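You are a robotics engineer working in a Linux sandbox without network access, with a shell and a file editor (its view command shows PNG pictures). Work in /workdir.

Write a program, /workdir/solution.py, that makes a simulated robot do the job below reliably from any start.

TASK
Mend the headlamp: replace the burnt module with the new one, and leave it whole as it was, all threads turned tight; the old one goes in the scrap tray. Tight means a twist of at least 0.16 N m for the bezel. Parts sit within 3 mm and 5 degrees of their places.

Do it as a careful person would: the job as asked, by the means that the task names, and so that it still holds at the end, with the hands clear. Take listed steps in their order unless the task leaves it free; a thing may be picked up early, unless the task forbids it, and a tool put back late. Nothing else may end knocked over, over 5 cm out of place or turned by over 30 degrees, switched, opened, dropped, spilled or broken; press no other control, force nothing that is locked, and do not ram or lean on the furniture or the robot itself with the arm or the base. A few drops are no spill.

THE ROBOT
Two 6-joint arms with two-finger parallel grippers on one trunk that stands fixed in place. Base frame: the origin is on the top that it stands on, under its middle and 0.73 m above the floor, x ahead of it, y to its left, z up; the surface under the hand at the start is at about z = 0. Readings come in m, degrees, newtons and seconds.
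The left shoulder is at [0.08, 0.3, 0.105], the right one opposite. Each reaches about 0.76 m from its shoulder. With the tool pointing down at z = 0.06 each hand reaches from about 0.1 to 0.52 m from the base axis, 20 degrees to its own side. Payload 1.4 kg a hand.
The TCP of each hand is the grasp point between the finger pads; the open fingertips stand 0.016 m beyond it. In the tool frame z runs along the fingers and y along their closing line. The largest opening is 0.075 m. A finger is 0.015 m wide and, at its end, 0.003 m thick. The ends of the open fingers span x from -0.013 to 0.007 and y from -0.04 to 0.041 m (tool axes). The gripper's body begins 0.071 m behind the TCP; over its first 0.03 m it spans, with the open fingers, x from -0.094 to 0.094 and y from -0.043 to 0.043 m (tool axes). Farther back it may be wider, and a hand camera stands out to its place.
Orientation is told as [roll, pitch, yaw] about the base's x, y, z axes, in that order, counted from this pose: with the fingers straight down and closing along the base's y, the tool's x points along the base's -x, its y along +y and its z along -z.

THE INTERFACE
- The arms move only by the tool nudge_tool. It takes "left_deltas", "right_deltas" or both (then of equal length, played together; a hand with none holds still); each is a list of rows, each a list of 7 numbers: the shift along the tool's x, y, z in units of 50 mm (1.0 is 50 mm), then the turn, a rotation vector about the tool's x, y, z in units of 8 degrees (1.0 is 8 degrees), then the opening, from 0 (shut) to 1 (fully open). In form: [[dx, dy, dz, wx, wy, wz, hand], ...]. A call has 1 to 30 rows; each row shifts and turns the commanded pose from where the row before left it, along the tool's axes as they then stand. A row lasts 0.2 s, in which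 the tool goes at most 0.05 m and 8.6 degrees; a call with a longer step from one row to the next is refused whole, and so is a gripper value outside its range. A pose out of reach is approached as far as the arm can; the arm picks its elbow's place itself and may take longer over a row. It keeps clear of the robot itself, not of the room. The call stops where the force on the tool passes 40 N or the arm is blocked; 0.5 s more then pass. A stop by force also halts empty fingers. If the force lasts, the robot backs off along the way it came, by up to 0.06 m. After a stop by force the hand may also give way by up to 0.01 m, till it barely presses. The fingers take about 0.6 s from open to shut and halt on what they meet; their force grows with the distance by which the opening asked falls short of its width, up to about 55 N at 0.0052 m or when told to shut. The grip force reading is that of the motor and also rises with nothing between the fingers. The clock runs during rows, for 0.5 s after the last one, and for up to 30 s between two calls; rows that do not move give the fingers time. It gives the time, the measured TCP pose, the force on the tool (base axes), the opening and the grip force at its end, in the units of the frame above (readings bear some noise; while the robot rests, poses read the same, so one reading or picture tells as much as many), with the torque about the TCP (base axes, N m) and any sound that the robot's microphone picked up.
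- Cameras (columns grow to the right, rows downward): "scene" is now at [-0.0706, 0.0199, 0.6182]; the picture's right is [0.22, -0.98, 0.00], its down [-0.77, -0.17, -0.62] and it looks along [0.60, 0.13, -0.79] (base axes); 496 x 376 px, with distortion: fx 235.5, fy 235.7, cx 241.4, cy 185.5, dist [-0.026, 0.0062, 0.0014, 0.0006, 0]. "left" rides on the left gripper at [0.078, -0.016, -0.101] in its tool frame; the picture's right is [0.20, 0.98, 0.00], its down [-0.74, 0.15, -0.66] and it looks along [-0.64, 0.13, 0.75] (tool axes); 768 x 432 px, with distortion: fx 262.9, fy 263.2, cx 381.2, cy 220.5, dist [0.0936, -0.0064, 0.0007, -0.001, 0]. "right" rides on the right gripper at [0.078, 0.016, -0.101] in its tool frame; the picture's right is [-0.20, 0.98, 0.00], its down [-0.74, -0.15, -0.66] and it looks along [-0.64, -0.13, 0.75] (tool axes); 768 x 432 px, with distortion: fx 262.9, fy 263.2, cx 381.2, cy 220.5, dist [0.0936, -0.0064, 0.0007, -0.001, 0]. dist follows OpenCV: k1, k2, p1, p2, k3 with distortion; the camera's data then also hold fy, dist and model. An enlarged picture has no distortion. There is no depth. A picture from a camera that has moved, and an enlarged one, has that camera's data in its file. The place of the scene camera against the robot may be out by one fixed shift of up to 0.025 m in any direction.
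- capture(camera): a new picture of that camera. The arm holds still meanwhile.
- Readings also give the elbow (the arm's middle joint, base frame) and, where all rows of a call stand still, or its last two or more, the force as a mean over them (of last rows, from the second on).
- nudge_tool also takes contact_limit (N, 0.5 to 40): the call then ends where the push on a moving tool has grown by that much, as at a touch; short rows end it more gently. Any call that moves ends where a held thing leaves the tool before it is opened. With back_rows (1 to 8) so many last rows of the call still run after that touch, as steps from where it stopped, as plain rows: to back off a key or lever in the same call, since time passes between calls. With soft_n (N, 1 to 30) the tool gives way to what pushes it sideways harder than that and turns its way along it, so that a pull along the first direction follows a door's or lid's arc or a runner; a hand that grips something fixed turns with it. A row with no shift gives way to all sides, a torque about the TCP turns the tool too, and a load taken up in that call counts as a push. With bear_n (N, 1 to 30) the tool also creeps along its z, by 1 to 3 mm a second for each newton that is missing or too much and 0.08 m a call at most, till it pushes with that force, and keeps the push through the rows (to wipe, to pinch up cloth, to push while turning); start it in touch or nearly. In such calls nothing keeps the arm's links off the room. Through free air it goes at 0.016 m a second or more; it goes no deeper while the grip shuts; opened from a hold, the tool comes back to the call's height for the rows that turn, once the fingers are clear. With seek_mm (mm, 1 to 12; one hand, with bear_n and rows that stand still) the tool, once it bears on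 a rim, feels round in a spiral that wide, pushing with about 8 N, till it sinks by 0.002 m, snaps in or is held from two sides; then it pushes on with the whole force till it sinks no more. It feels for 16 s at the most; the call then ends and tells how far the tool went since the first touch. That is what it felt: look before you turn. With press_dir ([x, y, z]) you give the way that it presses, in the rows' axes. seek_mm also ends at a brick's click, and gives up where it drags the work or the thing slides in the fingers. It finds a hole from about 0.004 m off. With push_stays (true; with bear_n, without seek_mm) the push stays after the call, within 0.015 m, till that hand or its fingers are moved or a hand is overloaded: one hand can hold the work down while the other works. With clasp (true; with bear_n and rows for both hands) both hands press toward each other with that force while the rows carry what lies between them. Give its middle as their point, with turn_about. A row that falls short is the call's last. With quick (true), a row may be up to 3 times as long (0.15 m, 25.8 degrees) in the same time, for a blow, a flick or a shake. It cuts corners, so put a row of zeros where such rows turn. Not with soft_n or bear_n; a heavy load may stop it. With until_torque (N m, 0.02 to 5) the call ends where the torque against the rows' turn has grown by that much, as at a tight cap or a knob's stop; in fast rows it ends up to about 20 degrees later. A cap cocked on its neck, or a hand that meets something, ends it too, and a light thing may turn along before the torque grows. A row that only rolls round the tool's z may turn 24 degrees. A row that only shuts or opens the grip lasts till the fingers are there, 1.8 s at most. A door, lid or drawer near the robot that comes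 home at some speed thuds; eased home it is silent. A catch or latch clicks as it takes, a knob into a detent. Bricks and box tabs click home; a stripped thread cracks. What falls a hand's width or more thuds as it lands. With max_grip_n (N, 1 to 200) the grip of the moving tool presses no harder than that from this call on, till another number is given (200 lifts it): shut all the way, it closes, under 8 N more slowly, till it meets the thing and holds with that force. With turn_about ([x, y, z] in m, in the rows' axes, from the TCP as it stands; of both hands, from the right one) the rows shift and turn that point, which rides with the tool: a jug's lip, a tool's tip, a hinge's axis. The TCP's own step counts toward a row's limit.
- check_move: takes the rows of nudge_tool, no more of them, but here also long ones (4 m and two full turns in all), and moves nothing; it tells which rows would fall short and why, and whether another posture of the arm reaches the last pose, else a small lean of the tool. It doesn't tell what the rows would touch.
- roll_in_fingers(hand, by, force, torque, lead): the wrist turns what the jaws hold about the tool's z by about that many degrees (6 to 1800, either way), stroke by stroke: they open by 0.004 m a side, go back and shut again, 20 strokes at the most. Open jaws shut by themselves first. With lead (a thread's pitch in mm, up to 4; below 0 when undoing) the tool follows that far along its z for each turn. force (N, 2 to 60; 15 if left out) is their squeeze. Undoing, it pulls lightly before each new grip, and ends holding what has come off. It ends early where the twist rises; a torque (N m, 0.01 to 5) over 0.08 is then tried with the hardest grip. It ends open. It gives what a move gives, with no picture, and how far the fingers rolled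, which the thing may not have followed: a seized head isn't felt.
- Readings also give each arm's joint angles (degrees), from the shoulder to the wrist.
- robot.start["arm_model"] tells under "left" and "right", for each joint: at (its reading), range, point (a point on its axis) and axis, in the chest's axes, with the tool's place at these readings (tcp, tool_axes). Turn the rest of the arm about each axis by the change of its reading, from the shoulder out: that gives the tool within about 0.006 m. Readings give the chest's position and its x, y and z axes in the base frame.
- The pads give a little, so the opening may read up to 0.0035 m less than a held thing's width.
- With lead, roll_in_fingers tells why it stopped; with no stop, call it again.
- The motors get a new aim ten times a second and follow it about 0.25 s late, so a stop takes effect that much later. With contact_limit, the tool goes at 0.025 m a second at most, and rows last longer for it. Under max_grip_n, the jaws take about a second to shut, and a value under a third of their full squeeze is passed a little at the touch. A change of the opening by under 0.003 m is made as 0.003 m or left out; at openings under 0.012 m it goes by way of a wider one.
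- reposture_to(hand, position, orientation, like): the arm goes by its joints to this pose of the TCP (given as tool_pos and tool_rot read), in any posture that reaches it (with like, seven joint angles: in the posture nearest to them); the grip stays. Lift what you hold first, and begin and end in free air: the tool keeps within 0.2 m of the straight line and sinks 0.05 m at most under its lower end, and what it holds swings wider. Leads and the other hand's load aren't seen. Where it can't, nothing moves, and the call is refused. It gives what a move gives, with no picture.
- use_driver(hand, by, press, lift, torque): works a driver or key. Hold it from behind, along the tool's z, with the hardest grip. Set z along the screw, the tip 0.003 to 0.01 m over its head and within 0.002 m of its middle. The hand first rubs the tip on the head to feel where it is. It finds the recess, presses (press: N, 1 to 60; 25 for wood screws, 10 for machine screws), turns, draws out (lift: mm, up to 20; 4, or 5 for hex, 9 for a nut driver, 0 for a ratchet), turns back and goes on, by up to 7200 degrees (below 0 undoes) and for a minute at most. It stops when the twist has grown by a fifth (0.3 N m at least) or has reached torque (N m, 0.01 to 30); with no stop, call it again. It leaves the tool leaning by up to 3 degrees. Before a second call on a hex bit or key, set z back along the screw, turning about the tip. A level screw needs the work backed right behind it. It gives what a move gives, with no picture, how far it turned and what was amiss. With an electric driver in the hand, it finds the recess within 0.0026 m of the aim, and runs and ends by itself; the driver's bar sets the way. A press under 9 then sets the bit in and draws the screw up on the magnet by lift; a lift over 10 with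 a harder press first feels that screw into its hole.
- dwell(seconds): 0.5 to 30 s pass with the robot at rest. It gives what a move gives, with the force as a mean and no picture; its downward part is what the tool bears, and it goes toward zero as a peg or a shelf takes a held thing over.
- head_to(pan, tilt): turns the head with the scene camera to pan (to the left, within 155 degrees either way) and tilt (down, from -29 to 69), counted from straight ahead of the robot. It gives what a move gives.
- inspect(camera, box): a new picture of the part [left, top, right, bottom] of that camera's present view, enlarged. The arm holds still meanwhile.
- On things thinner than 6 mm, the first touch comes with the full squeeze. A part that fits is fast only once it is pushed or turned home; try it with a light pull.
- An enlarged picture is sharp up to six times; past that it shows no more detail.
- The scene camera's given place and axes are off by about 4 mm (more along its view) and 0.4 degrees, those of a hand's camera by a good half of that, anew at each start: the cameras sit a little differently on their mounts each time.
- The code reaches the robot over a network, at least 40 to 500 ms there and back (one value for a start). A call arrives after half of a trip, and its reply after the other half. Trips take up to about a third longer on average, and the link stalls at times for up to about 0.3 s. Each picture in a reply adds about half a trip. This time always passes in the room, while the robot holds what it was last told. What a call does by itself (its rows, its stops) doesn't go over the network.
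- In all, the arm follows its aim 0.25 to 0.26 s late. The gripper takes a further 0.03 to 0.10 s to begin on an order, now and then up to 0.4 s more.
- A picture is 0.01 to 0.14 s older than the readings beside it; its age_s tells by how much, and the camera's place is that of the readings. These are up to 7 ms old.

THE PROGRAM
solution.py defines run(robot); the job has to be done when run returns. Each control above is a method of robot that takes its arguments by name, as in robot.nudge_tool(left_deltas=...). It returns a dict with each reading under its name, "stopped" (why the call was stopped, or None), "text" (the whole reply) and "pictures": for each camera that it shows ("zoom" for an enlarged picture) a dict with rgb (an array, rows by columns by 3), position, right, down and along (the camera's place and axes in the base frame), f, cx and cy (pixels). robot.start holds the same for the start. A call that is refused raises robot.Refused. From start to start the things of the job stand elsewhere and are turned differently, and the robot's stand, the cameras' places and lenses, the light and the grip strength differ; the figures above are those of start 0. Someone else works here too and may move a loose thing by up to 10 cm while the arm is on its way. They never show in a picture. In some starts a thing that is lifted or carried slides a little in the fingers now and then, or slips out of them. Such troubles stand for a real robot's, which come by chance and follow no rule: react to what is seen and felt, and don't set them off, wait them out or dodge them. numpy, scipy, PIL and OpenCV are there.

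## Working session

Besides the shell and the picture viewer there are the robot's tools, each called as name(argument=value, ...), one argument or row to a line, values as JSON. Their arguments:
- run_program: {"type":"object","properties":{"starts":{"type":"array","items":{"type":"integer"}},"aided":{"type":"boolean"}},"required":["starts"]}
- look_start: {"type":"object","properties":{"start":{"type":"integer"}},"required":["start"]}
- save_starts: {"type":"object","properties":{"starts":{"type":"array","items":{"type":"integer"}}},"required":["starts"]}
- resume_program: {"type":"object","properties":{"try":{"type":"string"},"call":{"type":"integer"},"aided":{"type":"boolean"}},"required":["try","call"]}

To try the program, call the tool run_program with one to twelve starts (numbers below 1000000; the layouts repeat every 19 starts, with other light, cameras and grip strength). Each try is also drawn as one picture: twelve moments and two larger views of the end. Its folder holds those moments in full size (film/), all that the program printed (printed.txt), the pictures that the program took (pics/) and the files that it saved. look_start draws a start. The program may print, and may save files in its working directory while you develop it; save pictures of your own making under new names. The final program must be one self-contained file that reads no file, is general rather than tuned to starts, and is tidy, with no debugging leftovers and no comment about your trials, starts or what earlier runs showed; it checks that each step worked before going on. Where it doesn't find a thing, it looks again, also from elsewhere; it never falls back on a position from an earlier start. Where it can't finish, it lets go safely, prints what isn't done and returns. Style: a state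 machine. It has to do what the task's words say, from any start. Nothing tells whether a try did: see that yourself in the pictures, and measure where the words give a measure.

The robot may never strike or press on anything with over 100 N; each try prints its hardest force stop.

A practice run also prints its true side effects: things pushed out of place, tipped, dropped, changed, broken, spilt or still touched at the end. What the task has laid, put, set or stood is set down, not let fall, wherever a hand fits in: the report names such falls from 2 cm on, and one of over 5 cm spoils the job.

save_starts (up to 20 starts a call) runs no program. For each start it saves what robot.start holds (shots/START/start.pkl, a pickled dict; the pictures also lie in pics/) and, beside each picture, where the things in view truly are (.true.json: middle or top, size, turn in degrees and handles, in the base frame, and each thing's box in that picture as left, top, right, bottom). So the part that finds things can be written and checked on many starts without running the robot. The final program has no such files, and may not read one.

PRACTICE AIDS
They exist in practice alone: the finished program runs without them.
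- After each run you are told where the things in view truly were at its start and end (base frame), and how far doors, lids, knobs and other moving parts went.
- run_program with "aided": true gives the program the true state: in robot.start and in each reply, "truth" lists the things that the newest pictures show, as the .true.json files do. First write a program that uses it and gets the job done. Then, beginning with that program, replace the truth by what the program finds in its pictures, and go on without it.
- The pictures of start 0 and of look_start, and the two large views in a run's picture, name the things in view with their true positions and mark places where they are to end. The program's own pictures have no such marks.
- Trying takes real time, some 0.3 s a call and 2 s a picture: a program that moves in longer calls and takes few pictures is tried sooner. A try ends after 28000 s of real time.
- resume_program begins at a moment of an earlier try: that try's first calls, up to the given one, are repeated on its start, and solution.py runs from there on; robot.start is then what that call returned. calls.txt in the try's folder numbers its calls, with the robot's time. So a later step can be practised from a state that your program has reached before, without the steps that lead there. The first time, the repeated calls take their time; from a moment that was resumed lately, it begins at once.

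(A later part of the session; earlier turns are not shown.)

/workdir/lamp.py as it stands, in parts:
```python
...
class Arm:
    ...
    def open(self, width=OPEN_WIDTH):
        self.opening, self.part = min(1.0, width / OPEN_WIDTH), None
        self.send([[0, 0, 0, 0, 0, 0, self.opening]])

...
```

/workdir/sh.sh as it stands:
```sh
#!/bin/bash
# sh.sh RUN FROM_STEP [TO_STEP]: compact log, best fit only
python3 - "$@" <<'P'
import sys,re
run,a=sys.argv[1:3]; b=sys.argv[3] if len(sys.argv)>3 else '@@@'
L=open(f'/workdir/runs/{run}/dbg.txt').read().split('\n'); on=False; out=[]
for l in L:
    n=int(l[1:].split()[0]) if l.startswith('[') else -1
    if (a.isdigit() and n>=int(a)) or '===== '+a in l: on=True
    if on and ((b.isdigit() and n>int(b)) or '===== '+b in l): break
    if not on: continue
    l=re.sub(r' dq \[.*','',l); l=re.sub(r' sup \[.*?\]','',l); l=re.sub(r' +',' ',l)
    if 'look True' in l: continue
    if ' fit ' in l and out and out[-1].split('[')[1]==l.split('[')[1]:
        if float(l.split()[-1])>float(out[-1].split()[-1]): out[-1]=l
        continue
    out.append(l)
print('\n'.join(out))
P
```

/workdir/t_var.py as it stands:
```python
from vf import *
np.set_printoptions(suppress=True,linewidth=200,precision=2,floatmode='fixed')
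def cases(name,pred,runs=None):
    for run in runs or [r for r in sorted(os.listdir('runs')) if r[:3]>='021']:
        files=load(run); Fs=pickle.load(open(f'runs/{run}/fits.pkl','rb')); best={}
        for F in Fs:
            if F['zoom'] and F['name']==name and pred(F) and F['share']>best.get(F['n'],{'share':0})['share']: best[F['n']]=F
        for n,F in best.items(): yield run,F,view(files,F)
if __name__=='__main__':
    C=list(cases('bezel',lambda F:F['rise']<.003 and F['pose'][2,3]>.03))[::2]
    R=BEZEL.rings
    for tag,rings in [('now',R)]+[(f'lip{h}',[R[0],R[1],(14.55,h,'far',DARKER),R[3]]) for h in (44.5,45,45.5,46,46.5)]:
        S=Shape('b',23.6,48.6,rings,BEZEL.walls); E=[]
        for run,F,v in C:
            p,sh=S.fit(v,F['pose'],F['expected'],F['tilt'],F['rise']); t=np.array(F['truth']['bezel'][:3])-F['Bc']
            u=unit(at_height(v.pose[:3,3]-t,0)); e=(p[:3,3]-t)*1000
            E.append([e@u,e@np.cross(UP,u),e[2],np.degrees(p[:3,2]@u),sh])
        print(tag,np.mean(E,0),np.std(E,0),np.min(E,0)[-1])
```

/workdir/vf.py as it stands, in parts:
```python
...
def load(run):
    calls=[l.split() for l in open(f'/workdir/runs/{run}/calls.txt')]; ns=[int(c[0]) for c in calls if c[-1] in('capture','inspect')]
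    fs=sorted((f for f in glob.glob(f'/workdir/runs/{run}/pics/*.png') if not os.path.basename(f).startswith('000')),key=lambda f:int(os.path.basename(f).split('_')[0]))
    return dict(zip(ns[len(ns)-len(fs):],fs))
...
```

run_program(
  starts=[0,1,4,5,7,8,9,10,13,14,16,18],
  aided=true,
)

```text
start 0: the program ran to its end; ended at 806 s after 454 calls; force stops 0; side effects: none; picture: runs/022_start0/film.png
truly, at the start (base frame, m): new module middle [0.402, -0.144, 0.023], turned 163.0 degrees; lens middle [0.32, -0.1, 0.08], turned -90.0 degrees; bezel middle [0.32, -0.1, 0.067], turned -90.0 degrees; scrap tray top [0.415, 0.085, 0.016], turned -90.0 degrees; headlamp board middle [0.365, -0.1, 0.012], turned -90.0 degrees; headlamp body middle [0.319, -0.1, 0.031], turned -90.0 degrees; scrap tray middle [0.415, 0.085, 0.022], turned -90.0 degrees; headlamp leaflet middle [0.633, -0.1, 0.133], turned -90.0 degrees
truly, at the end (base frame, m): new module middle [0.32, -0.1, 0.054], turned -125.0 degrees; lens middle [0.319, -0.101, 0.08], turned -91.0 degrees; bezel middle [0.32, -0.1, 0.067], turned 26.0 degrees; burnt module middle [0.417, 0.084, 0.027], turned -64.0 degrees; scrap tray top [0.415, 0.085, 0.016], turned -90.0 degrees; headlamp body middle [0.319, -0.1, 0.031], turned -91.0 degrees; headlamp board middle [0.365, -0.1, 0.012], turned -90.0 degrees; scrap tray middle [0.415, 0.085, 0.022], turned -90.0 degrees; headlamp leaflet middle [0.633, -0.1, 0.133], turned -90.0 degrees
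Trying to put in the new module: the new module does not go onto its seat.
The headlamp is mended and the burnt module is in the scrap tray.

start 1: the program ran to its end; ended at 674 s after 389 calls; force stops 0; side effects: none; picture: runs/022_start1/film.png
truly, at the start (base frame, m): new module middle [0.392, -0.086, 0.023], turned -175.0 degrees; lens middle [0.27, -0.05, 0.08], turned -90.0 degrees; bezel middle [0.27, -0.05, 0.067], turned -90.0 degrees; scrap tray top [0.365, 0.135, 0.016], turned -90.0 degrees; scrap tray middle [0.365, 0.135, 0.022], turned -90.0 degrees; headlamp board middle [0.315, -0.05, 0.012], turned -90.0 degrees; headlamp body middle [0.269, -0.05, 0.031], turned -90.0 degrees; headlamp leaflet middle [0.583, -0.05, 0.133], turned -90.0 degrees
truly, at the end (base frame, m): new module middle [0.269, -0.05, 0.054], turned -99.0 degrees; reflector middle [0.269, -0.051, 0.067], turned -91.0 degrees; lens middle [0.269, -0.051, 0.08], turned -91.0 degrees; bezel middle [0.27, -0.05, 0.067], turned 23.0 degrees; burnt module middle [0.366, 0.135, 0.027], turned -119.0 degrees; scrap tray top [0.365, 0.135, 0.016], turned -90.0 degrees; scrap tray middle [0.365, 0.135, 0.022], turned -90.0 degrees; headlamp body middle [0.269, -0.05, 0.031], turned -91.0 degrees; headlamp board middle [0.315, -0.05, 0.012], turned -90.0 degrees; headlamp leaflet middle [0.583, -0.05, 0.133], turned -90.0 degrees
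The headlamp is mended and the burnt module is in the scrap tray.

start 4: the program ran to its end; ended at 556 s after 368 calls; force stops 0; side effects: none; picture: runs/022_start4/film.png
truly, at the start (base frame, m): new module middle [0.329, -0.15, 0.023], turned 168.0 degrees; lens middle [0.22, 0.0, 0.08], turned -90.0 degrees; bezel middle [0.22, 0.0, 0.067], turned -90.0 degrees; scrap tray top [0.316, 0.021, 0.016], turned -118.0 degrees; scrap tray middle [0.316, 0.021, 0.022], turned -118.0 degrees; headlamp leaflet middle [0.533, 0.0, 0.133], turned -90.0 degrees; headlamp board middle [0.265, 0.0, 0.012], turned -90.0 degrees; headlamp body middle [0.219, 0.0, 0.031], turned -90.0 degrees
truly, at the end (base frame, m): new module middle [0.219, 0.0, 0.054], turned -160.0 degrees; lens middle [0.219, -0.001, 0.08], turned -92.0 degrees; bezel middle [0.22, 0.0, 0.067], turned 28.0 degrees; burnt module middle [0.318, 0.021, 0.027], turned -130.0 degrees; scrap tray top [0.316, 0.021, 0.016], turned -118.0 degrees; scrap tray middle [0.316, 0.021, 0.022], turned -118.0 degrees; headlamp board middle [0.265, 0.0, 0.012], turned -90.0 degrees; headlamp body middle [0.219, 0.0, 0.031], turned -91.0 degrees; headlamp leaflet middle [0.533, 0.0, 0.133], turned -90.0 degrees
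The headlamp is mended and the burnt module is in the scrap tray.

start 5: the program ran to its end; ended at 673 s after 399 calls; force stops 0; side effects: none; picture: runs/022_start5/film.png
truly, at the start (base frame, m): new module middle [0.471, -0.144, 0.023], turned 138.0 degrees; lens middle [0.32, -0.05, 0.08], turned -90.0 degrees; bezel middle [0.32, -0.05, 0.067], turned -90.0 degrees; scrap tray top [0.415, 0.135, 0.016], turned -90.0 degrees; scrap tray middle [0.415, 0.135, 0.022], turned -90.0 degrees; headlamp board middle [0.365, -0.05, 0.012], turned -90.0 degrees; headlamp body middle [0.319, -0.05, 0.031], turned -90.0 degrees; headlamp leaflet middle [0.633, -0.05, 0.133], turned -90.0 degrees
truly, at the end (base frame, m): new module middle [0.32, -0.05, 0.054], turned 159.0 degrees; lens middle [0.319, -0.05, 0.08], turned -144.0 degrees; bezel middle [0.32, -0.05, 0.067], turned 29.0 degrees; burnt module middle [0.417, 0.134, 0.027], turned -60.0 degrees; scrap tray top [0.415, 0.135, 0.016], turned -90.0 degrees; scrap tray middle [0.415, 0.135, 0.022], turned -90.0 degrees; headlamp body middle [0.319, -0.05, 0.031], turned -91.0 degrees; headlamp board middle [0.365, -0.05, 0.012], turned -90.0 degrees
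truly, parts that move: light switch rocker turns from -7 (shut) to 7 (open) degrees: 7 at the start, 7 to 7 on the way, 7 at the end
The headlamp is mended and the burnt module is in the scrap tray.

start 7: the program ran to its end; ended at 674 s after 391 calls; force stops 0; side effects: none; picture: runs/022_start7/film.png
truly, at the start (base frame, m): new module middle [0.428, -0.112, 0.023], turned 96.0 degrees; lens middle [0.32, 0.0, 0.08], turned -90.0 degrees; bezel middle [0.32, 0.0, 0.067], turned -90.0 degrees; scrap tray top [0.415, 0.185, 0.016], turned -90.0 degrees; scrap tray middle [0.415, 0.185, 0.022], turned -90.0 degrees; headlamp board middle [0.365, 0.0, 0.012], turned -90.0 degrees; headlamp body middle [0.319, 0.0, 0.031], turned -90.0 degrees; headlamp leaflet middle [0.633, 0.0, 0.133], turned -90.0 degrees
truly, at the end (base frame, m): new module middle [0.32, 0.001, 0.054], turned 173.0 degrees; lens middle [0.319, 0.001, 0.08], turned -153.0 degrees; bezel middle [0.32, 0.0, 0.067], turned 20.0 degrees; burnt module middle [0.418, 0.185, 0.027], turned -57.0 degrees; scrap tray top [0.415, 0.185, 0.016], turned -90.0 degrees; scrap tray middle [0.415, 0.185, 0.022], turned -90.0 degrees; headlamp body middle [0.319, 0.0, 0.031], turned -91.0 degrees; headlamp board middle [0.365, 0.0, 0.012], turned -90.0 degrees
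The headlamp is mended and the burnt module is in the scrap tray.

start 8: the program ran to its end; ended at 609 s after 372 calls; force stops 0; side effects: none; picture: runs/022_start8/film.png
truly, at the start (base frame, m): new module middle [0.386, -0.207, 0.023], turned 70.0 degrees; lens middle [0.32, 0.0, 0.08], turned -90.0 degrees; bezel middle [0.32, 0.0, 0.067], turned -90.0 degrees; scrap tray top [0.441, -0.015, 0.016], turned -73.0 degrees; scrap tray middle [0.441, -0.015, 0.022], turned -73.0 degrees; headlamp board middle [0.365, 0.0, 0.012], turned -90.0 degrees; headlamp body middle [0.319, 0.0, 0.031], turned -90.0 degrees; headlamp leaflet middle [0.633, 0.0, 0.133], turned -90.0 degrees
truly, at the end (base frame, m): lens middle [0.319, 0.0, 0.08], turned -92.0 degrees; bezel middle [0.32, 0.0, 0.067], turned 29.0 degrees; burnt module middle [0.443, -0.014, 0.027], turned -101.0 degrees; scrap tray top [0.441, -0.015, 0.016], turned -73.0 degrees; headlamp body middle [0.319, 0.0, 0.031], turned -91.0 degrees; headlamp board middle [0.365, 0.0, 0.012], turned -90.0 degrees; scrap tray middle [0.441, -0.015, 0.022], turned -73.0 degrees
The headlamp is mended and the burnt module is in the scrap tray.

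start 9: the program ran to its end; ended at 527 s after 367 calls; force stops 0; side effects: none; picture: runs/022_start9/film.png
truly, at the start (base frame, m): new module middle [0.363, -0.085, 0.023], turned -82.0 degrees; lens middle [0.27, -0.1, 0.08], turned -90.0 degrees; bezel middle [0.27, -0.1, 0.067], turned -90.0 degrees; scrap tray top [0.365, 0.085, 0.016], turned -90.0 degrees; scrap tray middle [0.365, 0.085, 0.022], turned -90.0 degrees; headlamp board middle [0.315, -0.1, 0.012], turned -90.0 degrees; headlamp body middle [0.269, -0.1, 0.031], turned -90.0 degrees; headlamp leaflet middle [0.583, -0.1, 0.133], turned -90.0 degrees
truly, at the end (base frame, m): new module middle [0.27, -0.1, 0.054], turned -75.0 degrees; reflector middle [0.27, -0.1, 0.067], turned -91.0 degrees; lens middle [0.27, -0.1, 0.08], turned -91.0 degrees; bezel middle [0.27, -0.1, 0.067], turned 39.0 degrees; burnt module middle [0.366, 0.082, 0.027], turned -62.0 degrees; scrap tray top [0.365, 0.085, 0.016], turned -90.0 degrees; headlamp body middle [0.269, -0.1, 0.031], turned -91.0 degrees; headlamp board middle [0.315, -0.1, 0.012], turned -90.0 degrees; scrap tray middle [0.365, 0.085, 0.022], turned -90.0 degrees; headlamp leaflet middle [0.583, -0.1, 0.133], turned -90.0 degrees
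The headlamp is mended and the burnt module is in the scrap tray.

start 10: the program ran to its end; ended at 614 s after 431 calls; force stops 0; side effects: none; picture: runs/022_start10/film.png
truly, at the start (base frame, m): new module middle [0.42, -0.013, 0.023], turned 131.0 degrees; lens middle [0.32, 0.05, 0.08], turned -90.0 degrees; bezel middle [0.32, 0.05, 0.067], turned -90.0 degrees; scrap tray top [0.415, 0.235, 0.016], turned -90.0 degrees; scrap tray middle [0.415, 0.235, 0.022], turned -90.0 degrees; headlamp board middle [0.365, 0.05, 0.012], turned -90.0 degrees; headlamp body middle [0.319, 0.05, 0.031], turned -90.0 degrees; headlamp leaflet middle [0.633, 0.05, 0.133], turned -90.0 degrees
truly, at the end (base frame, m): lens middle [0.319, 0.051, 0.08], turned -91.0 degrees; bezel middle [0.32, 0.05, 0.067], turned 29.0 degrees; burnt module middle [0.417, 0.236, 0.027], turned -55.0 degrees; scrap tray top [0.415, 0.235, 0.016], turned -90.0 degrees; scrap tray middle [0.415, 0.235, 0.022], turned -90.0 degrees; headlamp body middle [0.319, 0.05, 0.031], turned -91.0 degrees; headlamp board middle [0.365, 0.05, 0.012], turned -90.0 degrees
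Trying to put in the new module: the new module is not between the fingers.
Trying to put in the new module: the new module does not go onto its seat.
The headlamp is mended and the burnt module is in the scrap tray.

start 13: the program ran to its end; ended at 524 s after 349 calls; force stops 0; side effects: none; picture: runs/022_start13/film.png
truly, at the start (base frame, m): new module middle [0.391, -0.026, 0.023], turned -45.0 degrees; lens middle [0.27, 0.1, 0.08], turned -90.0 degrees; bezel middle [0.27, 0.1, 0.067], turned -90.0 degrees; scrap tray top [0.365, 0.285, 0.016], turned -90.0 degrees; scrap tray middle [0.365, 0.285, 0.022], turned -90.0 degrees; headlamp board middle [0.315, 0.1, 0.012], turned -90.0 degrees; headlamp body middle [0.269, 0.1, 0.031], turned -90.0 degrees; headlamp leaflet middle [0.583, 0.1, 0.133], turned -90.0 degrees
truly, at the end (base frame, m): lens middle [0.268, 0.101, 0.08], turned -90.0 degrees; bezel middle [0.27, 0.1, 0.067], turned 35.0 degrees; burnt module middle [0.368, 0.286, 0.027], turned -47.0 degrees; scrap tray top [0.365, 0.285, 0.016], turned -90.0 degrees; scrap tray middle [0.365, 0.285, 0.022], turned -90.0 degrees; headlamp body middle [0.269, 0.1, 0.031], turned -91.0 degrees; headlamp board middle [0.315, 0.1, 0.012], turned -90.0 degrees; headlamp leaflet middle [0.583, 0.1, 0.133], turned -90.0 degrees
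The headlamp is mended and the burnt module is in the scrap tray.

start 14: the program ran to its end; ended at 662 s after 353 calls; force stops 0; side effects: none; picture: runs/022_start14/film.png
truly, at the start (base frame, m): new module middle [0.459, -0.228, 0.023], turned -156.0 degrees; lens middle [0.32, -0.05, 0.08], turned -90.0 degrees; bezel middle [0.32, -0.05, 0.067], turned -90.0 degrees; scrap tray top [0.413, -0.018, 0.016], turned -97.0 degrees; headlamp board middle [0.365, -0.05, 0.012], turned -90.0 degrees; headlamp body middle [0.319, -0.05, 0.031], turned -90.0 degrees; scrap tray middle [0.413, -0.018, 0.022], turned -97.0 degrees; headlamp leaflet middle [0.633, -0.05, 0.133], turned -90.0 degrees
truly, at the end (base frame, m): new module middle [0.319, -0.05, 0.054], turned -93.0 degrees; lens middle [0.319, -0.05, 0.08], turned -90.0 degrees; bezel middle [0.32, -0.05, 0.067], turned 24.0 degrees; burnt module middle [0.415, -0.017, 0.027], turned -94.0 degrees; scrap tray top [0.413, -0.018, 0.016], turned -97.0 degrees; headlamp body middle [0.319, -0.05, 0.031], turned -91.0 degrees; headlamp board middle [0.365, -0.05, 0.012], turned -90.0 degrees; scrap tray middle [0.413, -0.018, 0.022], turned -97.0 degrees
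The headlamp is mended and the burnt module is in the scrap tray.

start 16: the program ran to its end; ended at 532 s after 374 calls; force stops 0; side effects: none; picture: runs/022_start16/film.png
truly, at the start (base frame, m): new module middle [0.436, -0.279, 0.023], turned -108.0 degrees; lens middle [0.32, -0.1, 0.08], turned -90.0 degrees; bezel middle [0.32, -0.1, 0.067], turned -90.0 degrees; scrap tray top [0.415, 0.085, 0.016], turned -90.0 degrees; headlamp board middle [0.365, -0.1, 0.012], turned -90.0 degrees; headlamp body middle [0.319, -0.1, 0.031], turned -90.0 degrees; scrap tray middle [0.415, 0.085, 0.022], turned -90.0 degrees; headlamp leaflet middle [0.633, -0.1, 0.133], turned -90.0 degrees
truly, at the end (base frame, m): new module middle [0.319, -0.1, 0.054], turned -43.0 degrees; reflector middle [0.319, -0.1, 0.067], turned -91.0 degrees; lens middle [0.319, -0.101, 0.08], turned -90.0 degrees; bezel middle [0.32, -0.1, 0.067], turned 23.0 degrees; burnt module middle [0.417, 0.083, 0.027], turned -63.0 degrees; scrap tray top [0.415, 0.085, 0.016], turned -90.0 degrees; headlamp body middle [0.319, -0.1, 0.031], turned -91.0 degrees; headlamp board middle [0.365, -0.1, 0.012], turned -90.0 degrees; scrap tray middle [0.415, 0.085, 0.022], turned -90.0 degrees; headlamp leaflet middle [0.633, -0.1, 0.133], turned -90.0 degrees
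The headlamp is mended and the burnt module is in the scrap tray.

start 18: the program ran to its end; ended at 314 s after 228 calls; force stops 0; side effects: none; picture: runs/022_start18/film.png
truly, at the start (base frame, m): new module middle [0.394, 0.005, 0.023], turned 124.0 degrees; lens middle [0.32, 0.05, 0.08], turned -90.0 degrees; bezel middle [0.32, 0.05, 0.067], turned -90.0 degrees; scrap tray top [0.415, 0.235, 0.016], turned -90.0 degrees; scrap tray middle [0.415, 0.235, 0.022], turned -90.0 degrees; headlamp board middle [0.365, 0.05, 0.012], turned -90.0 degrees; headlamp body middle [0.319, 0.05, 0.031], turned -90.0 degrees; headlamp leaflet middle [0.633, 0.05, 0.133], turned -90.0 degrees
truly, at the end (base frame, m): new module middle [0.442, -0.038, 0.023], turned 132.0 degrees; reflector middle [0.064, -0.034, 0.018], turned 23.0 degrees; lens middle [0.242, -0.01, 0.02], turned -104.0 degrees; bezel middle [0.24, 0.131, 0.036], turned -29.0 degrees; burnt module middle [0.417, 0.237, 0.027], turned -66.0 degrees; scrap tray top [0.415, 0.235, 0.016], turned -90.0 degrees; scrap tray middle [0.415, 0.235, 0.022], turned -90.0 degrees; headlamp body middle [0.319, 0.05, 0.031], turned -90.0 degrees; headlamp board middle [0.365, 0.05, 0.012], turned -90.0 degrees
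Trying to take off the reflector and lens: the reflector and lens does not stand where it was put.
Trying to put in the new module: the new module is not between the fingers.
Trying to put in the new module: the new module is not between the fingers.
Trying to put in the new module: the new module is not between the fingers.
Trying to put in the new module: the new module is not between the fingers.
Trying to put in the new module: the new module is not between the fingers.
Not done: put in the new module; put back the reflector and lens; put back the bezel; screw the bezel tight; check the result.
```

```bash
cd /workdir; grep -h "END real" runs/022*/dbg.txt | tr '\n' ' '; grep NOTE runs/022*/dbg.txt | cut -c1-220; ./sh.sh 022_start18 PARK_OPTICS SCRAP_OLD | cut -c1-140
```

```text
[454 806s] END real 1244 [389 674s] END real 1038 [431 614s] END real 1061 [349 524s] END real 865 [353 662s] END real 989 [374 532s] END real 928 [228 314s] END real 525 [368 556s] END real 926 [399 672s] END real 1090 [391 673s] END real 1044 [372 609s] END real 1010 [367 527s] END real 882 [117 199s] ===== PARK_OPTICS
[117 199s] PLAN reflector and lens left lean 0 0
[118 202s] move l foot [322.9 49.7 96.0] tilt 0.6 spin 0 err [1.6 0.2 1.7] F [-3.1, 2.1, -1.2] tw 0.03 w 0.0636
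[119 202s] open l foot [323.2 49.7 95.9] tilt 0.6 spin 0 err [1.9 0.2 1.6] F [-1.9, 2.6, -1.9] tw 0.01 w 0.0636 0.1
[121 202s] fit reflector and lens [319.3 49.6 54.7] tilt [-0.2 -0.1] share 0.88
[122 204s] move l foot [320.0 49.5 96.9] tilt 0.2 spin 0 err [ 0.7 -0.2 1.0] F [1.4, -2.1, 2.2] tw -0.04 w 0.0636
[123 205s] move l foot [320.2 50.4 55.8] tilt 0.3 spin 0 err [0.8 0.7 1.1] F [-0.2, -0.2, 0.8] tw -0.03 w 0.0636
[124 208s] shake l foot [318.5 50.1 53.9] tilt 0.3 spin 0 err [-0.7 0.4 -0.8] F [-0.4, 1.8, -1.2] tw 0.03 w 0.0636
[126 208s] fit reflector and lens [319.3 49.5 54.9] tilt [-0.3 -0.0] share 0.91
[127 211s] shake l foot [320.3 50.0 54.8] tilt 0.1 spin 0 err [ 1.0 0.6 -0.1] F [0.5, 0.3, 0.3] tw 0.04 w 0.0636
[129 211s] fit reflector and lens [319.4 49.6 54.8] tilt [-0.3 0.0] share 0.91
[130 214s] TRUTH reflector [319.0 50.0 55.0] tilt 0 yaw -89.0
[130 214s] TRUTH lens [319.0 50.0 72.0] tilt 0 yaw -88.0
[130 214s] close l foot [319.4 49.8 54.5] tilt 0.1 spin 0 err [ 0.9 0.1 -0.4] F [-0.3, 0.0, -0.2] tw 0.02 w 0.0337 15.0
[131 216s] TRUTH reflector [320.0 49.0 53.0] tilt 6 yaw -89.0
[131 216s] TRUTH lens [321.0 49.0 85.0] tilt 0 yaw -88.0
[131 216s] move l foot [320.6 48.8 68.1] tilt 0.2 spin 0 err [ 1.2 -0.8 -0.9] F [-0.7, 1.4, -1.4] tw -0.02 w 0.0341
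[132 216s] TRUTH reflector [320.0 50.0 55.0] tilt 0 yaw -86.0
[133 216s] TRUTH reflector [319.0 50.0 55.0] tilt 0 yaw -86.0
[133 216s] fit reflector and lens [320.6 49.4 68.8] tilt [-0.0 0.1] share 0.70
[134 217s] TRUTH reflector [190.0 22.0 0.0] tilt 72 yaw -72.0
[134 217s] TRUTH lens [244.0 -9.0 86.0] tilt 1 yaw -104.0
[134 217s] TRUTH burnt module [319.0 49.0 43.0] tilt 0 yaw -99.0
[134 217s] TRUTH headlamp body [318.0 49.0 12.0] tilt 0 yaw -90.0
[134 217s] move l foot [243.0 -9.4 70.9] tilt 0.9 spin 0 err [1.6 0.5 1.9] F [-2.0, 4.5, -2.4] tw -0.06 w 0.0335
[135 219s] TRUTH reflector [ 64.0 -34.0 -4.0] tilt 90 yaw 23.0
[135 219s] TRUTH lens [243.0 -8.0 43.0] tilt 1 yaw -103.0
[135 219s] move l foot [242.5 -9.1 27.8] tilt 0.7 spin 0 err [1.3 0.8 1.8] F [-0.4, 1.5, 0.2] tw 0.01 w 0.0335
[137 219s] fit reflector and lens [242.9 -7.1 26.7] tilt [-0.7 -0.6] share 0.68
[138 220s] TRUTH lens [243.0 -11.0 37.0] tilt 1 yaw -104.0
[138 220s] move l foot [242.4 -10.3 20.1] tilt 0.6 spin 0 err [ 1.2 -0.4 2.1] F [0.1, 0.0, 1.7] tw 0.02 w 0.0335
[139 221s] TRUTH lens [243.0 -10.0 29.0] tilt 1 yaw -104.0
[139 221s] move l foot [242.2 -9.6 12.3] tilt 0.6 spin 0 err [1.0 0.3 1.8] F [-0.3, 0.1, 1.4] tw 0.01 w 0.0335
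[140 222s] TRUTH lens [242.0 -10.0 12.0] tilt 0 yaw -104.0
[140 222s] open l foot [242.0 -9.5 11.5] tilt 0.6 spin 0 err [0.9 0.4 1.0] F [0.0, 0.9, 0.4] tw -0.02 w 0.0515 0.0
[141 224s] move l foot [242.7 -9.7 68.6] tilt 0.6 spin 0 err [ 0.6 -0.4 -0.2] F [0.4, 2.9, -2.2] tw -0.01 w 0.0515
[143 224s] fit reflector and lens [238.5 -4.0 12.0] tilt [-0.1 0.0] share 0.12
[143 224s] !!!! TROUBLE the reflector and lens does not stand where it was put
[143 224s] ===== RECOVER
```

```bash
cd /workdir; ./sh.sh 022_start18 FIT_NEW | cut -c1-140 | head -40; echo;  ./sh.sh 022_start10 FIT_NEW FIT_OPTICS | cut -c1-130 | head -75
```

```text
[167 247s] ===== FIT_NEW
[167 247s] PLAN new module left lean 10 0
[168 250s] TRUTH new module [442.0 -38.0 12.0] tilt 0 yaw 132.0
[168 250s] move l foot [393.7 1.8 67.3] tilt 0.6 spin 0 err [-0.8 -1.4 3.1] F [-4.8, 4.4, -1.6] tw -0.01 w 0.0408
[169 252s] open l foot [394.4 1.7 67.9] tilt 0.7 spin 0 err [-0.1 -1.4 3.7] F [1.4, -0.2, 0.4] tw 0.0 w 0.0528 0.1
[170 252s] nospot new module
[171 252s] nospot new module
[171 252s] nospot new module
[171 252s] nospot new module
[171 252s] find new module 171 [442.5 -38.5 12.0]
[171 252s] PLAN new module left lean 25 0
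[172 254s] move l foot [442.9 -39.2 61.5] tilt 0.4 spin 0 err [ 0.6 -0.7 -2.5] F [4.4, -3.8, 1.2] tw 0.0 w 0.0528
[173 255s] open l foot [442.9 -39.2 61.2] tilt 0.5 spin 0 err [ 0.6 -0.7 -2.7] F [3.8, -2.6, 1.1] tw 0.02 w 0.0528 0.2
[175 255s] fit new module [443.2 -37.9 12.2] tilt [ 0.0 -0.1] share 0.99
[176 256s] move l foot [442.9 -38.5 58.5] tilt 0.5 spin 0 err [-0.2 -0.5 -1.8] F [2.5, -2.3, 1.5] tw -0.01 w 0.0528
[177 258s] move l foot [440.9 -37.8 10.2] tilt 0.6 spin 0 err [-2.0 0.1 -1.9] F [1.0, -0.4, 0.8] tw 0.0 w 0.0528
[178 261s] shake l foot [441.7 -38.7 11.5] tilt 0.3 spin 0 err [-1.3 -0.7 -0.5] F [-1.3, 1.6, 0.7] tw 0.01 w 0.0528
[180 261s] fit new module [442.9 -37.4 13.1] tilt [-0.3 0.2] share 0.46
[180 261s] !!!! TROUBLE the new module is not between the fingers
[180 261s] ===== RECOVER
[181 263s] move l foot [443.3 -39.2 61.5] tilt 0.2 spin 0 err [ 0.9 -1.0 -2.4] F [-1.3, 1.0, -0.6] tw 0.01 w 0.0528
[181 263s] ===== FIT_NEW
[181 263s] PLAN new module left lean 25 0
[182 264s] move l foot [444.4 -38.8 64.0] tilt 0.3 spin 0 err [1.0 0.5 0.1] F [-4.1, 3.4, -1.6] tw 0.02 w 0.0528
[183 265s] move l foot [444.5 -38.5 63.6] tilt 0.4 spin 0 err [ 1.2 -0.4 -0.3] F [4.3, -3.3, 1.4] tw 0.02 w 0.0528
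[184 266s] open l foot [444.7 -38.2 63.3] tilt 0.4 spin 0 err [ 1.4 -0.1 -0.6] F [1.5, -2.2, 1.0] tw -0.03 w 0.0528 0.1
[186 266s] fit new module [443.0 -37.8 12.2] tilt [ 0.1 -0.1] share 0.99
[187 267s] move l foot [443.8 -39.0 63.0] tilt 0.4 spin 0 err [ 0.6 -0.9 -0.0] F [2.9, -3.4, 1.4] tw 0.0 w 0.0528
[188 269s] move l foot [443.1 -39.8 14.8] tilt 0.4 spin 0 err [-0.1 -1.7 2.6] F [-0.6, 0.9, 0.4] tw -0.02 w 0.0528
[189 272s] shake l foot [442.7 -37.9 10.2] tilt 0.1 spin 0 err [-0.4 -0.1 -1.8] F [0.0, 0.6, -0.8] tw 0.02 w 0.0528
[191 272s] fit new module [443.2 -37.9 12.4] tilt [ 0.1 -0.1] share 0.48
[191 272s] !!!! TROUBLE the new module is not between the fingers
[191 272s] ===== RECOVER
[192 274s] move l foot [444.7 -36.3 61.7] tilt 0.1 spin 0 err [ 0.8 0.8 -2.2] F [-4.0, 3.5, -2.8] tw -0.01 w 0.0528
[192 274s] ===== FIT_NEW
[192 274s] PLAN new module left lean 25 0
[193 276s] move l foot [445.9 -37.1 69.5] tilt 0.6 spin 0 err [ 1.1 -0.6 5.5] F [0.9, -0.3, 0.1] tw -0.07 w 0.0528
[194 277s] move l foot [441.7 -36.3 61.5] tilt 0.5 spin 0 err [-1.2 1.5 -2.4] F [-3.2, 1.4, -1.2] tw 0.03 w 0.0528
[195 277s] open l foot [441.3 -36.8 61.8] tilt 0.4 spin 0 err [-1.6 1.0 -2.1] F [0.8, 0.5, -0.8] tw 0.03 w 0.0528 0.0
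[197 277s] fit new module [443.0 -38.1 12.2] tilt [ 0.0 -0.1] share 0.99

[162 252s] ===== FIT_NEW
[162 252s] PLAN new module left lean 18 0
[163 256s] move l foot [424.0 -14.3 68.2] tilt 0.8 spin 0 err [ 2.3 -0.5 4.0] F [0.9, -0.8, 1.4] tw 0.03 w 0.041
[164 257s] open l foot [424.0 -14.9 68.0] tilt 0.9 spin 0 err [ 2.2 -1.1 3.9] F [-1.9, 2.3, -1.1] tw 0.04 w 0.053 0.0
[166 257s] fit new module [421.2 -13.2 11.8] tilt [ 0.1 -0.1] share 0.99
[167 258s] move l foot [423.9 -12.3 68.4] tilt 0.5 spin 0 err [2.6 1.0 1.9] F [2.6, -1.4, -0.2] tw 0.01 w 0.053
[168 260s] move l foot [421.9 -11.1 11.9] tilt 0.4 spin 0 err [0.6 2.1 0.1] F [2.1, -1.3, 0.9] tw -0.02 w 0.053
[169 263s] shake l foot [421.4 -11.1 10.4] tilt 0.2 spin 0 err [ 0.4 2.0 -1.6] F [0.9, -0.1, -0.2] tw 0.0 w 0.053
[171 263s] fit new module [420.6 -12.3 12.9] tilt [0.1 0.1] share 0.55
[171 263s] !!!! TROUBLE the new module is not between the fingers
[171 263s] ===== RECOVER
[172 265s] move l foot [422.8 -10.4 65.9] tilt 0.5 spin 0 err [1.4 0.4 1.8] F [-1.0, 1.9, -1.1] tw 0.01 w 0.053
[172 265s] ===== FIT_NEW
[172 265s] PLAN new module left lean 18 0
[173 267s] move l foot [422.1 -12.7 67.4] tilt 0.5 spin 0 err [0.8 0.6 3.3] F [-3.4, 4.0, -1.9] tw 0.01 w 0.053
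[174 268s] open l foot [421.9 -12.8 67.6] tilt 0.5 spin 0 err [0.6 0.5 3.5] F [-1.5, 1.7, -1.0] tw 0.01 w 0.053 0.0
[176 268s] fit new module [421.1 -13.2 11.9] tilt [ 0.1 -0.2] share 0.99
[177 269s] move l foot [422.4 -12.4 72.4] tilt 0.7 spin 0 err [1.1 0.9 3.8] F [-3.2, 2.3, -0.9] tw 0.01 w 0.053
[178 272s] move l foot [421.3 -12.8 13.9] tilt 0.3 spin 0 err [0.1 0.4 1.9] F [-1.6, 1.7, 0.6] tw 0.0 w 0.053
[179 274s] shake l foot [421.2 -14.0 13.9] tilt 0.3 spin 0 err [ 0.0 -0.8 1.9] F [1.9, -1.0, -0.2] tw 0.0 w 0.053
[181 274s] fit new module [420.5 -12.5 13.0] tilt [0.0 0.0] share 0.56
[182 278s] close l foot [420.9 -13.3 13.7] tilt 0.2 spin 0 err [ 0.0 -0.5 2.3] F [-0.9, 0.4, 0.2] tw 0.01 w 0.0229 11.1
[183 280s] TRUTH new module [420.0 -13.0 70.0] tilt 0 yaw 131.0
[183 280s] move l foot [421.5 -13.0 70.5] tilt 0.4 spin 0 err [ 0.9 -0.4 1.7] F [-2.9, 2.8, -1.8] tw -0.01 w 0.0229
[185 280s] fit new module [423.5 -14.3 67.6] tilt [-2.8 1.0] share 0.42
[186 282s] TRUTH new module [319.0 51.0 67.0] tilt 0 yaw 128.0
[186 282s] move l foot [319.8 50.3 69.2] tilt 0.3 spin 0 err [-1.2 0.8 0.4] F [2.0, -1.4, 0.7] tw -0.02 w 0.0229
[187 283s] TRUTH new module [319.0 51.0 57.0] tilt 0 yaw 127.0
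[187 283s] move l foot [319.6 51.1 58.2] tilt 0.2 spin 0 err [-1.3 1.6 0.2] F [-0.2, -0.1, 0.8] tw -0.02 w 0.0229
[188 286s] TRUTH new module [319.0 51.0 56.0] tilt 0 yaw 128.0
[188 286s] shake l foot [320.7 50.7 57.4] tilt 0.2 spin 0 err [-0.2 1.2 -0.6] F [-1.7, 1.1, -0.4] tw 0.01 w 0.0229
[190 286s] fit new module [320.3 51.0 56.6] tilt [-3.8 0.6] share 0.52
[190 286s] fit neck [320.1 50.8 43.5] tilt [ 0.0 -0.0] share 0.96
[191 289s] TRUTH new module [319.0 51.0 43.0] tilt 0 yaw 127.0
[191 289s] move l foot [320.5 50.1 44.1] tilt 0.4 spin 0 err [ 0.2 -0.3 3.1] F [0.8, -1.8, 5.1] tw 0.04 w 0.0229
[193 289s] fit new module [320.8 50.8 42.3] tilt [-2.5 -0.5] share 0.33
[194 292s] TRUTH new module [319.0 50.0 43.0] tilt 0 yaw 127.0
[194 292s] shake l foot [320.2 49.7 44.8] tilt 0.5 spin 0 err [-0.0 -0.7 3.8] F [-0.4, 0.0, 1.8] tw -0.01 w 0.0229
[196 292s] fit new module [323.1 48.1 40.1] tilt [-2.9 0.8] share 0.31
[197 294s] TRUTH new module [318.0 52.0 55.0] tilt 0 yaw 127.0
[197 294s] move l foot [319.3 51.0 57.2] tilt 0.2 spin 0 err [-0.8 0.5 -0.8] F [-0.5, 0.3, -1.7] tw 0.02 w 0.0229
[198 297s] TRUTH new module [318.0 51.0 57.0] tilt 0 yaw 127.0
[198 297s] shake l foot [318.8 50.5 59.1] tilt 0.1 spin 0 err [-1.2 0.1 1.1] F [0.1, -0.1, -0.7] tw 0.01 w 0.0229
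[200 297s] fit new module [318.9 51.2 57.8] tilt [-3.3 1.4] share 0.53
[200 297s] fit neck [320.0 50.9 43.4] tilt [ 0.0 -0.0] share 0.96
[201 300s] TRUTH new module [319.0 50.0 43.0] tilt 0 yaw 127.0
[201 300s] move l foot [320.1 49.8 44.1] tilt 0.3 spin 0 err [-0.1 -0.9 3.1] F [0.0, 0.3, 4.4] tw -0.01 w 0.0229
[203 300s] fit new module [322.6 47.9 40.3] tilt [-2.3 1.4] share 0.32
[204 303s] shake l foot [320.6 49.7 45.0] tilt 0.7 spin 0 err [ 0.3 -0.9 4.0] F [-0.2, 0.7, 1.3] tw 0.01 w 0.0229
[206 303s] fit new module [320.0 51.2 43.1] tilt [-1.8 -0.5] share 0.34
[207 305s] TRUTH new module [319.0 51.0 56.0] tilt 0 yaw 127.0
[207 305s] move l foot [320.2 50.2 57.9] tilt 0.3 spin 0 err [ 0.1 -0.5 -0.1] F [1.2, -0.6, 0.5] tw -0.03 w 0.0229
[208 308s] TRUTH new module [318.0 51.0 57.0] tilt 1 yaw 127.0
[208 308s] shake l foot [319.5 50.9 58.4] tilt 0.1 spin 0 err [-0.5 0.1 0.4] F [0.1, -1.3, -0.1] tw 0.03 w 0.0229
[210 308s] fit new module [319.3 51.3 57.4] tilt [-3.2 1.2] share 0.52
[210 308s] fit neck [320.0 50.9 43.5] tilt [ 0.0 -0.0] share 0.96
[211 310s] TRUTH new module [319.0 50.0 43.0] tilt 0 yaw 127.0
[211 310s] move l foot [319.7 49.8 44.3] tilt 0.2 spin 0 err [-0.3 -0.9 3.3] F [0.0, -1.0, 3.5] tw 0.0 w 0.0229
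[213 310s] fit new module [319.7 51.0 42.8] tilt [-1.6 -0.2] share 0.33
[214 314s] shake l foot [320.3 49.8 44.9] tilt 0.7 spin 0 err [ 0.1 -0.8 3.9] F [-0.1, -0.1, 1.8] tw 0.0 w 0.0229
[216 314s] fit new module [320.0 49.7 42.7] tilt [-1.4 1.3] share 0.31
[217 316s] TRUTH new module [319.0 51.0 56.0] tilt 0 yaw 127.0
[217 316s] move l foot [320.3 50.9 58.5] tilt 0.1 spin 0 err [0.2 0.1 0.5] F [0.1, -0.8, -1.5] tw -0.01 w 0.0229
[218 318s] TRUTH new module [318.0 52.0 56.0] tilt 1 yaw 127.0
[218 318s] shake l foot [318.6 51.5 57.7] tilt 0.1 spin 0 err [-1.4 0.7 -0.3] F [-1.1, 1.3, -1.2] tw 0.05 w 0.0229
[220 318s] fit new module [318.8 51.9 56.6] tilt [-3.5 0.9] share 0.53
[220 318s] fit neck [319.9 51.0 43.4] tilt [ 0.0 -0.0] share 0.95
[221 321s] TRUTH new module [319.0 50.0 43.0] tilt 0 yaw 127.0
[221 321s] move l foot [320.1 49.6 44.1] tilt 0.3 spin 0 err [ 0.1 -1.2 3.1] F [0.9, -0.1, 3.0] tw 0.0 w 0.0229
[223 321s] fit new module [319.9 50.7 42.7] tilt [-1.7 -0.1] share 0.35
[224 324s] TRUTH new module [320.0 50.0 43.0] tilt 0 yaw 127.0
[224 324s] shake l foot [320.8 49.6 44.8] tilt 0.7 spin 0 err [ 0.7 -1.1 3.8] F [0.5, -0.4, 1.1] tw 0.01 w 0.0229
[226 324s] fit new module [318.4 50.0 44.0] tilt [-0.3 2.3] share 0.33
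[226 324s] !!!! TROUBLE the new module does not go onto its seat
[226 324s] ===== RECOVER
```

```bash
cd /workdir; python3 vf.py 022_start18 133 137 180 022_start10 190 193 022_start0 $(./sh.sh 022_start0 FIT_NEW RECOVER | grep "fit new" | tail -1 | sed 's/\[\([0-9]*\) .*/\1/'); ./sh.sh 022_start0 FIT_NEW RECOVER | grep -E "PLAN|fit new|TRUTH new" | cut -c1-100 | head -24
```

```text
[171 329s] PLAN new module right lean 10 0
[176 339s] fit new module [ 402.5 -142.7 12.2] tilt [0.1 0.1] share 0.98
[181 347s] fit new module [ 402.8 -142.6 12.7] tilt [-0.0 0.0] share 1.00
[183 354s] TRUTH new module [ 402.0 -144.0 69.0] tilt 0 yaw 163.0
[185 354s] fit new module [ 402.3 -142.7 69.8] tilt [0.2 0.1] share 0.84
[186 358s] TRUTH new module [323.0 -99.0 68.0] tilt 0 yaw 176.0
[187 359s] TRUTH new module [ 321.0 -100.0 58.0] tilt 0 yaw 176.0
[188 362s] TRUTH new module [321.0 -99.0 57.0] tilt 0 yaw 176.0
[190 362s] fit new module [321.1 -98.5 57.9] tilt [-0.0 0.1] share 0.88
[191 367s] TRUTH new module [ 320.0 -100.0 57.0] tilt 0 yaw 176.0
[193 367s] TRUTH new module [ 320.0 -100.0 58.0] tilt 0 yaw 176.0
[193 367s] fit new module [ 320.0 -100.0 58.1] tilt [0.0 0.2] share 0.88
[194 370s] TRUTH new module [ 320.0 -100.0 43.0] tilt 0 yaw 176.0
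[196 370s] fit new module [ 319.1 -100.5 44.6] tilt [0.7 0.5] share 0.64
[197 375s] TRUTH new module [ 320.0 -100.0 43.0] tilt 1 yaw 176.0
[199 375s] fit new module [ 319.0 -100.4 44.9] tilt [ 0.2 -0.2] share 0.64
[200 378s] TRUTH new module [ 321.0 -100.0 56.0] tilt 1 yaw 176.0
[201 382s] TRUTH new module [ 322.0 -100.0 57.0] tilt 1 yaw 176.0
[203 382s] fit new module [322.7 -99.3 57.7] tilt [-1.1 -0.4] share 0.87
[204 386s] TRUTH new module [ 320.0 -100.0 56.0] tilt 0 yaw 176.0
[206 386s] TRUTH new module [ 320.0 -100.0 57.0] tilt 0 yaw 176.0
[206 386s] fit new module [ 320.0 -100.0 57.1] tilt [0.1 0.0] share 0.87
[207 390s] TRUTH new module [ 320.0 -100.0 43.0] tilt 0 yaw 176.0
[209 390s] fit new module [ 319.1 -100.4 44.5] tilt [0.7 0.1] share 0.67
```

View /workdir/pics/m.png

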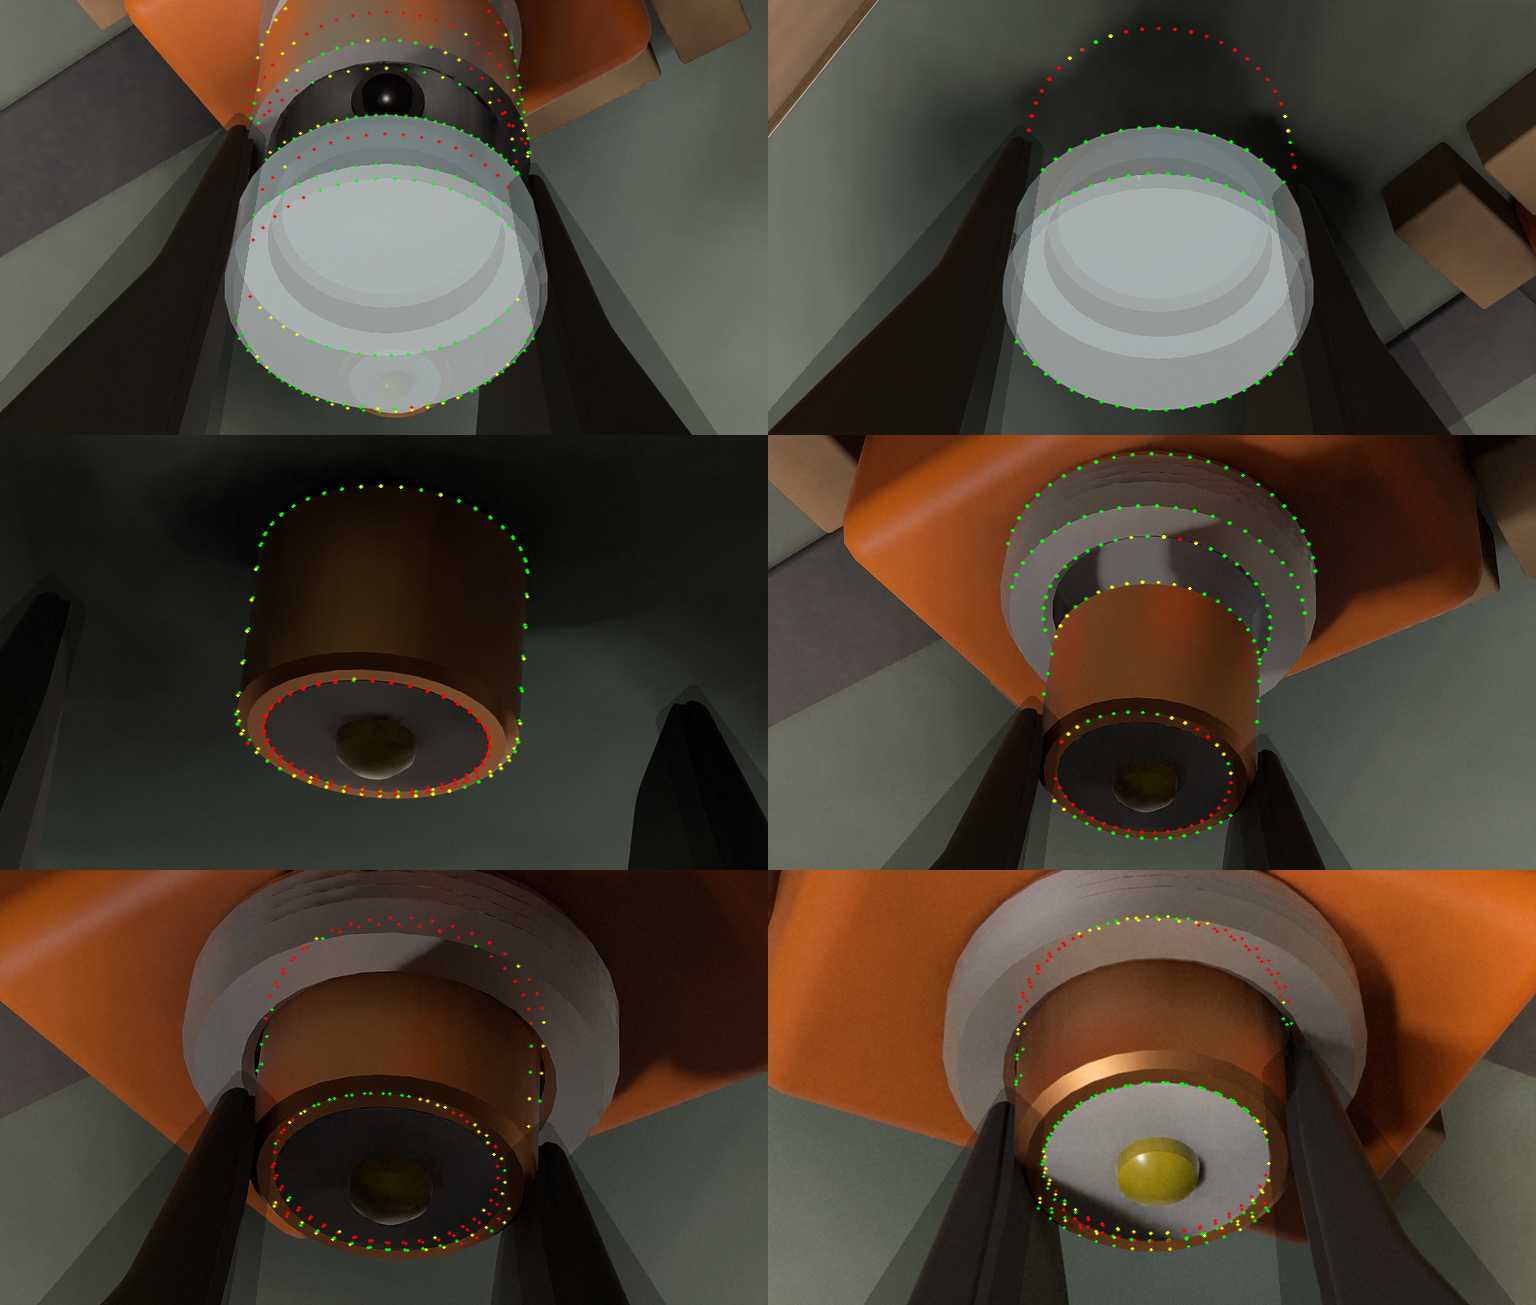

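```bash
cd /workdir; cat > t_slide.py <<'E'
from t_var import *
for run in [r for r in sorted(os.listdir('runs')) if r[:3]>=sys.argv[1]]:
    best={}
    for F in pickle.load(open(f'runs/{run}/fits.pkl','rb')):
        if F['zoom'] and F['tilt']>.05 and F['name']!='burnt module' and F['share']>best.get(F['n'],{'share':0})['share']: best[F['n']]=F
    o=[]
    for n,F in best.items():
        d=np.linalg.inv(F['expected'])@F['pose']; t=np.degrees(np.arccos(min(1,d[2,2])))
        if (np.linalg.norm(d[:3,3])>.002 or t>2) and F['share']>.56: o.append(f"{n}:{F['name'][:4]} {(d[:3,3]*1000).round(1)} t{t:.1f} s{F['share']:.2f}")
    print(run,len(best),o)
E
python3 t_slide.py 021; grep -h "find new" runs/022*/dbg.txt | awk '{print $1,$6,$7,$8,$9}' | tr '\n' ';'; grep -c "TRUTH scrap" runs/022*/dbg.txt | tr '\n' ' '; grep "close" runs/022*/dbg.txt | grep "w 0.03[0-9]" | awk '{print $1,$(NF-1),$NF}' | tr '\n' ';'
```

```text
021_start10 0 []
021_start13 0 []
021_start18 0 []
021_start2 18 []
021_start3 18 []
021_start6 4 []
022_start0 34 ['320:beze [ 1.30 -0.10 -3.00] t3.3 s0.85']
022_start1 19 []
022_start10 30 []
022_start13 16 ['229:beze [ 1.70  0.70 -0.90] t0.5 s0.59']
022_start14 16 []
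022_start16 17 []
022_start18 5 []
022_start4 17 []
022_start5 24 ['109:beze [-0.40 -0.40 -9.60] t0.6 s0.71', '132:refl [-0.50  0.40 -0.70] t4.7 s0.61', '194:new  [-1.50  0.40  1.30] t0.8 s0.60', '201:new  [ 1.70 -0.40 -1.40] t0.9 s0.89', '207:new  [-1.50  0.40  1.30] t0.9 s0.63', '214:new  [ 1.80 -0.50 -1.50] t1.0 s0.88', '242:refl [ 0.00  0.00 -2.70] t0.4 s0.78']
022_start7 17 []
022_start8 18 []
022_start9 16 []
[16 15 [ 402.5 -144.5;[18 17 [392.5 -86.5 12.0];[17 16 [421.5 -13.5 12.0];[18 17 [391.5 -26.5 12.0];[18 17 [ 460.5 -228.5;[16 15 [ 436.5 -279.5;[18 17 None  ;[20 20 [394.5 3.5 12.0];[171 171 [442.5 -38.5 12.0];[18 17 [ 329.5 -150.5;[17 16 None  ;[19 19 [ 471.5 -144.5;[18 17 None  ;[20 20 [ 429.5 -113.5;[17 16 None  ;[19 19 [ 387.5 -208.5;[18 17 [363.5 -85.5 12.0];runs/022_start0/dbg.txt:1 runs/022_start1/dbg.txt:1 runs/022_start10/dbg.txt:1 runs/022_start13/dbg.txt:1 runs/022_start14/dbg.txt:1 runs/022_start16/dbg.txt:1 runs/022_start18/dbg.txt:1 runs/022_start4/dbg.txt:1 runs/022_start5/dbg.txt:1 runs/022_start7/dbg.txt:1 runs/022_start8/dbg.txt:1 runs/022_start9/dbg.txt:1 runs/022_start0/dbg.txt:[127 0.0344 15.8;runs/022_start0/dbg.txt:[284 0.0343 15.7;runs/022_start1/dbg.txt:[132 0.0341 14.5;runs/022_start1/dbg.txt:[216 0.034 15.2;runs/022_start10/dbg.txt:[125 0.0338 15.4;runs/022_start10/dbg.txt:[278 0.0338 10.1;runs/022_start13/dbg.txt:[120 0.0337 13.3;runs/022_start13/dbg.txt:[195 0.0337 13.3;runs/022_start14/dbg.txt:[120 0.0338 13.8;runs/022_start14/dbg.txt:[192 0.0338 11.4;runs/022_start16/dbg.txt:[128 0.0342 13.2;runs/022_start16/dbg.txt:[212 0.0342 13.8;runs/022_start18/dbg.txt:[130 0.0337 15.0;runs/022_start4/dbg.txt:[130 0.0345 14.2;runs/022_start4/dbg.txt:[208 0.0345 15.0;runs/022_start5/dbg.txt:[125 0.0338 14.3;runs/022_start5/dbg.txt:[234 0.0336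 14.1;runs/022_start7/dbg.txt:[134 0.034 15.0;runs/022_start7/dbg.txt:[223 0.0338 14.9;runs/022_start8/dbg.txt:[134 0.034 16.1;runs/022_start8/dbg.txt:[219 0.034 15.2;runs/022_start9/dbg.txt:[126 0.0337 14.0;runs/022_start9/dbg.txt:[207 0.0337 13.2;
```

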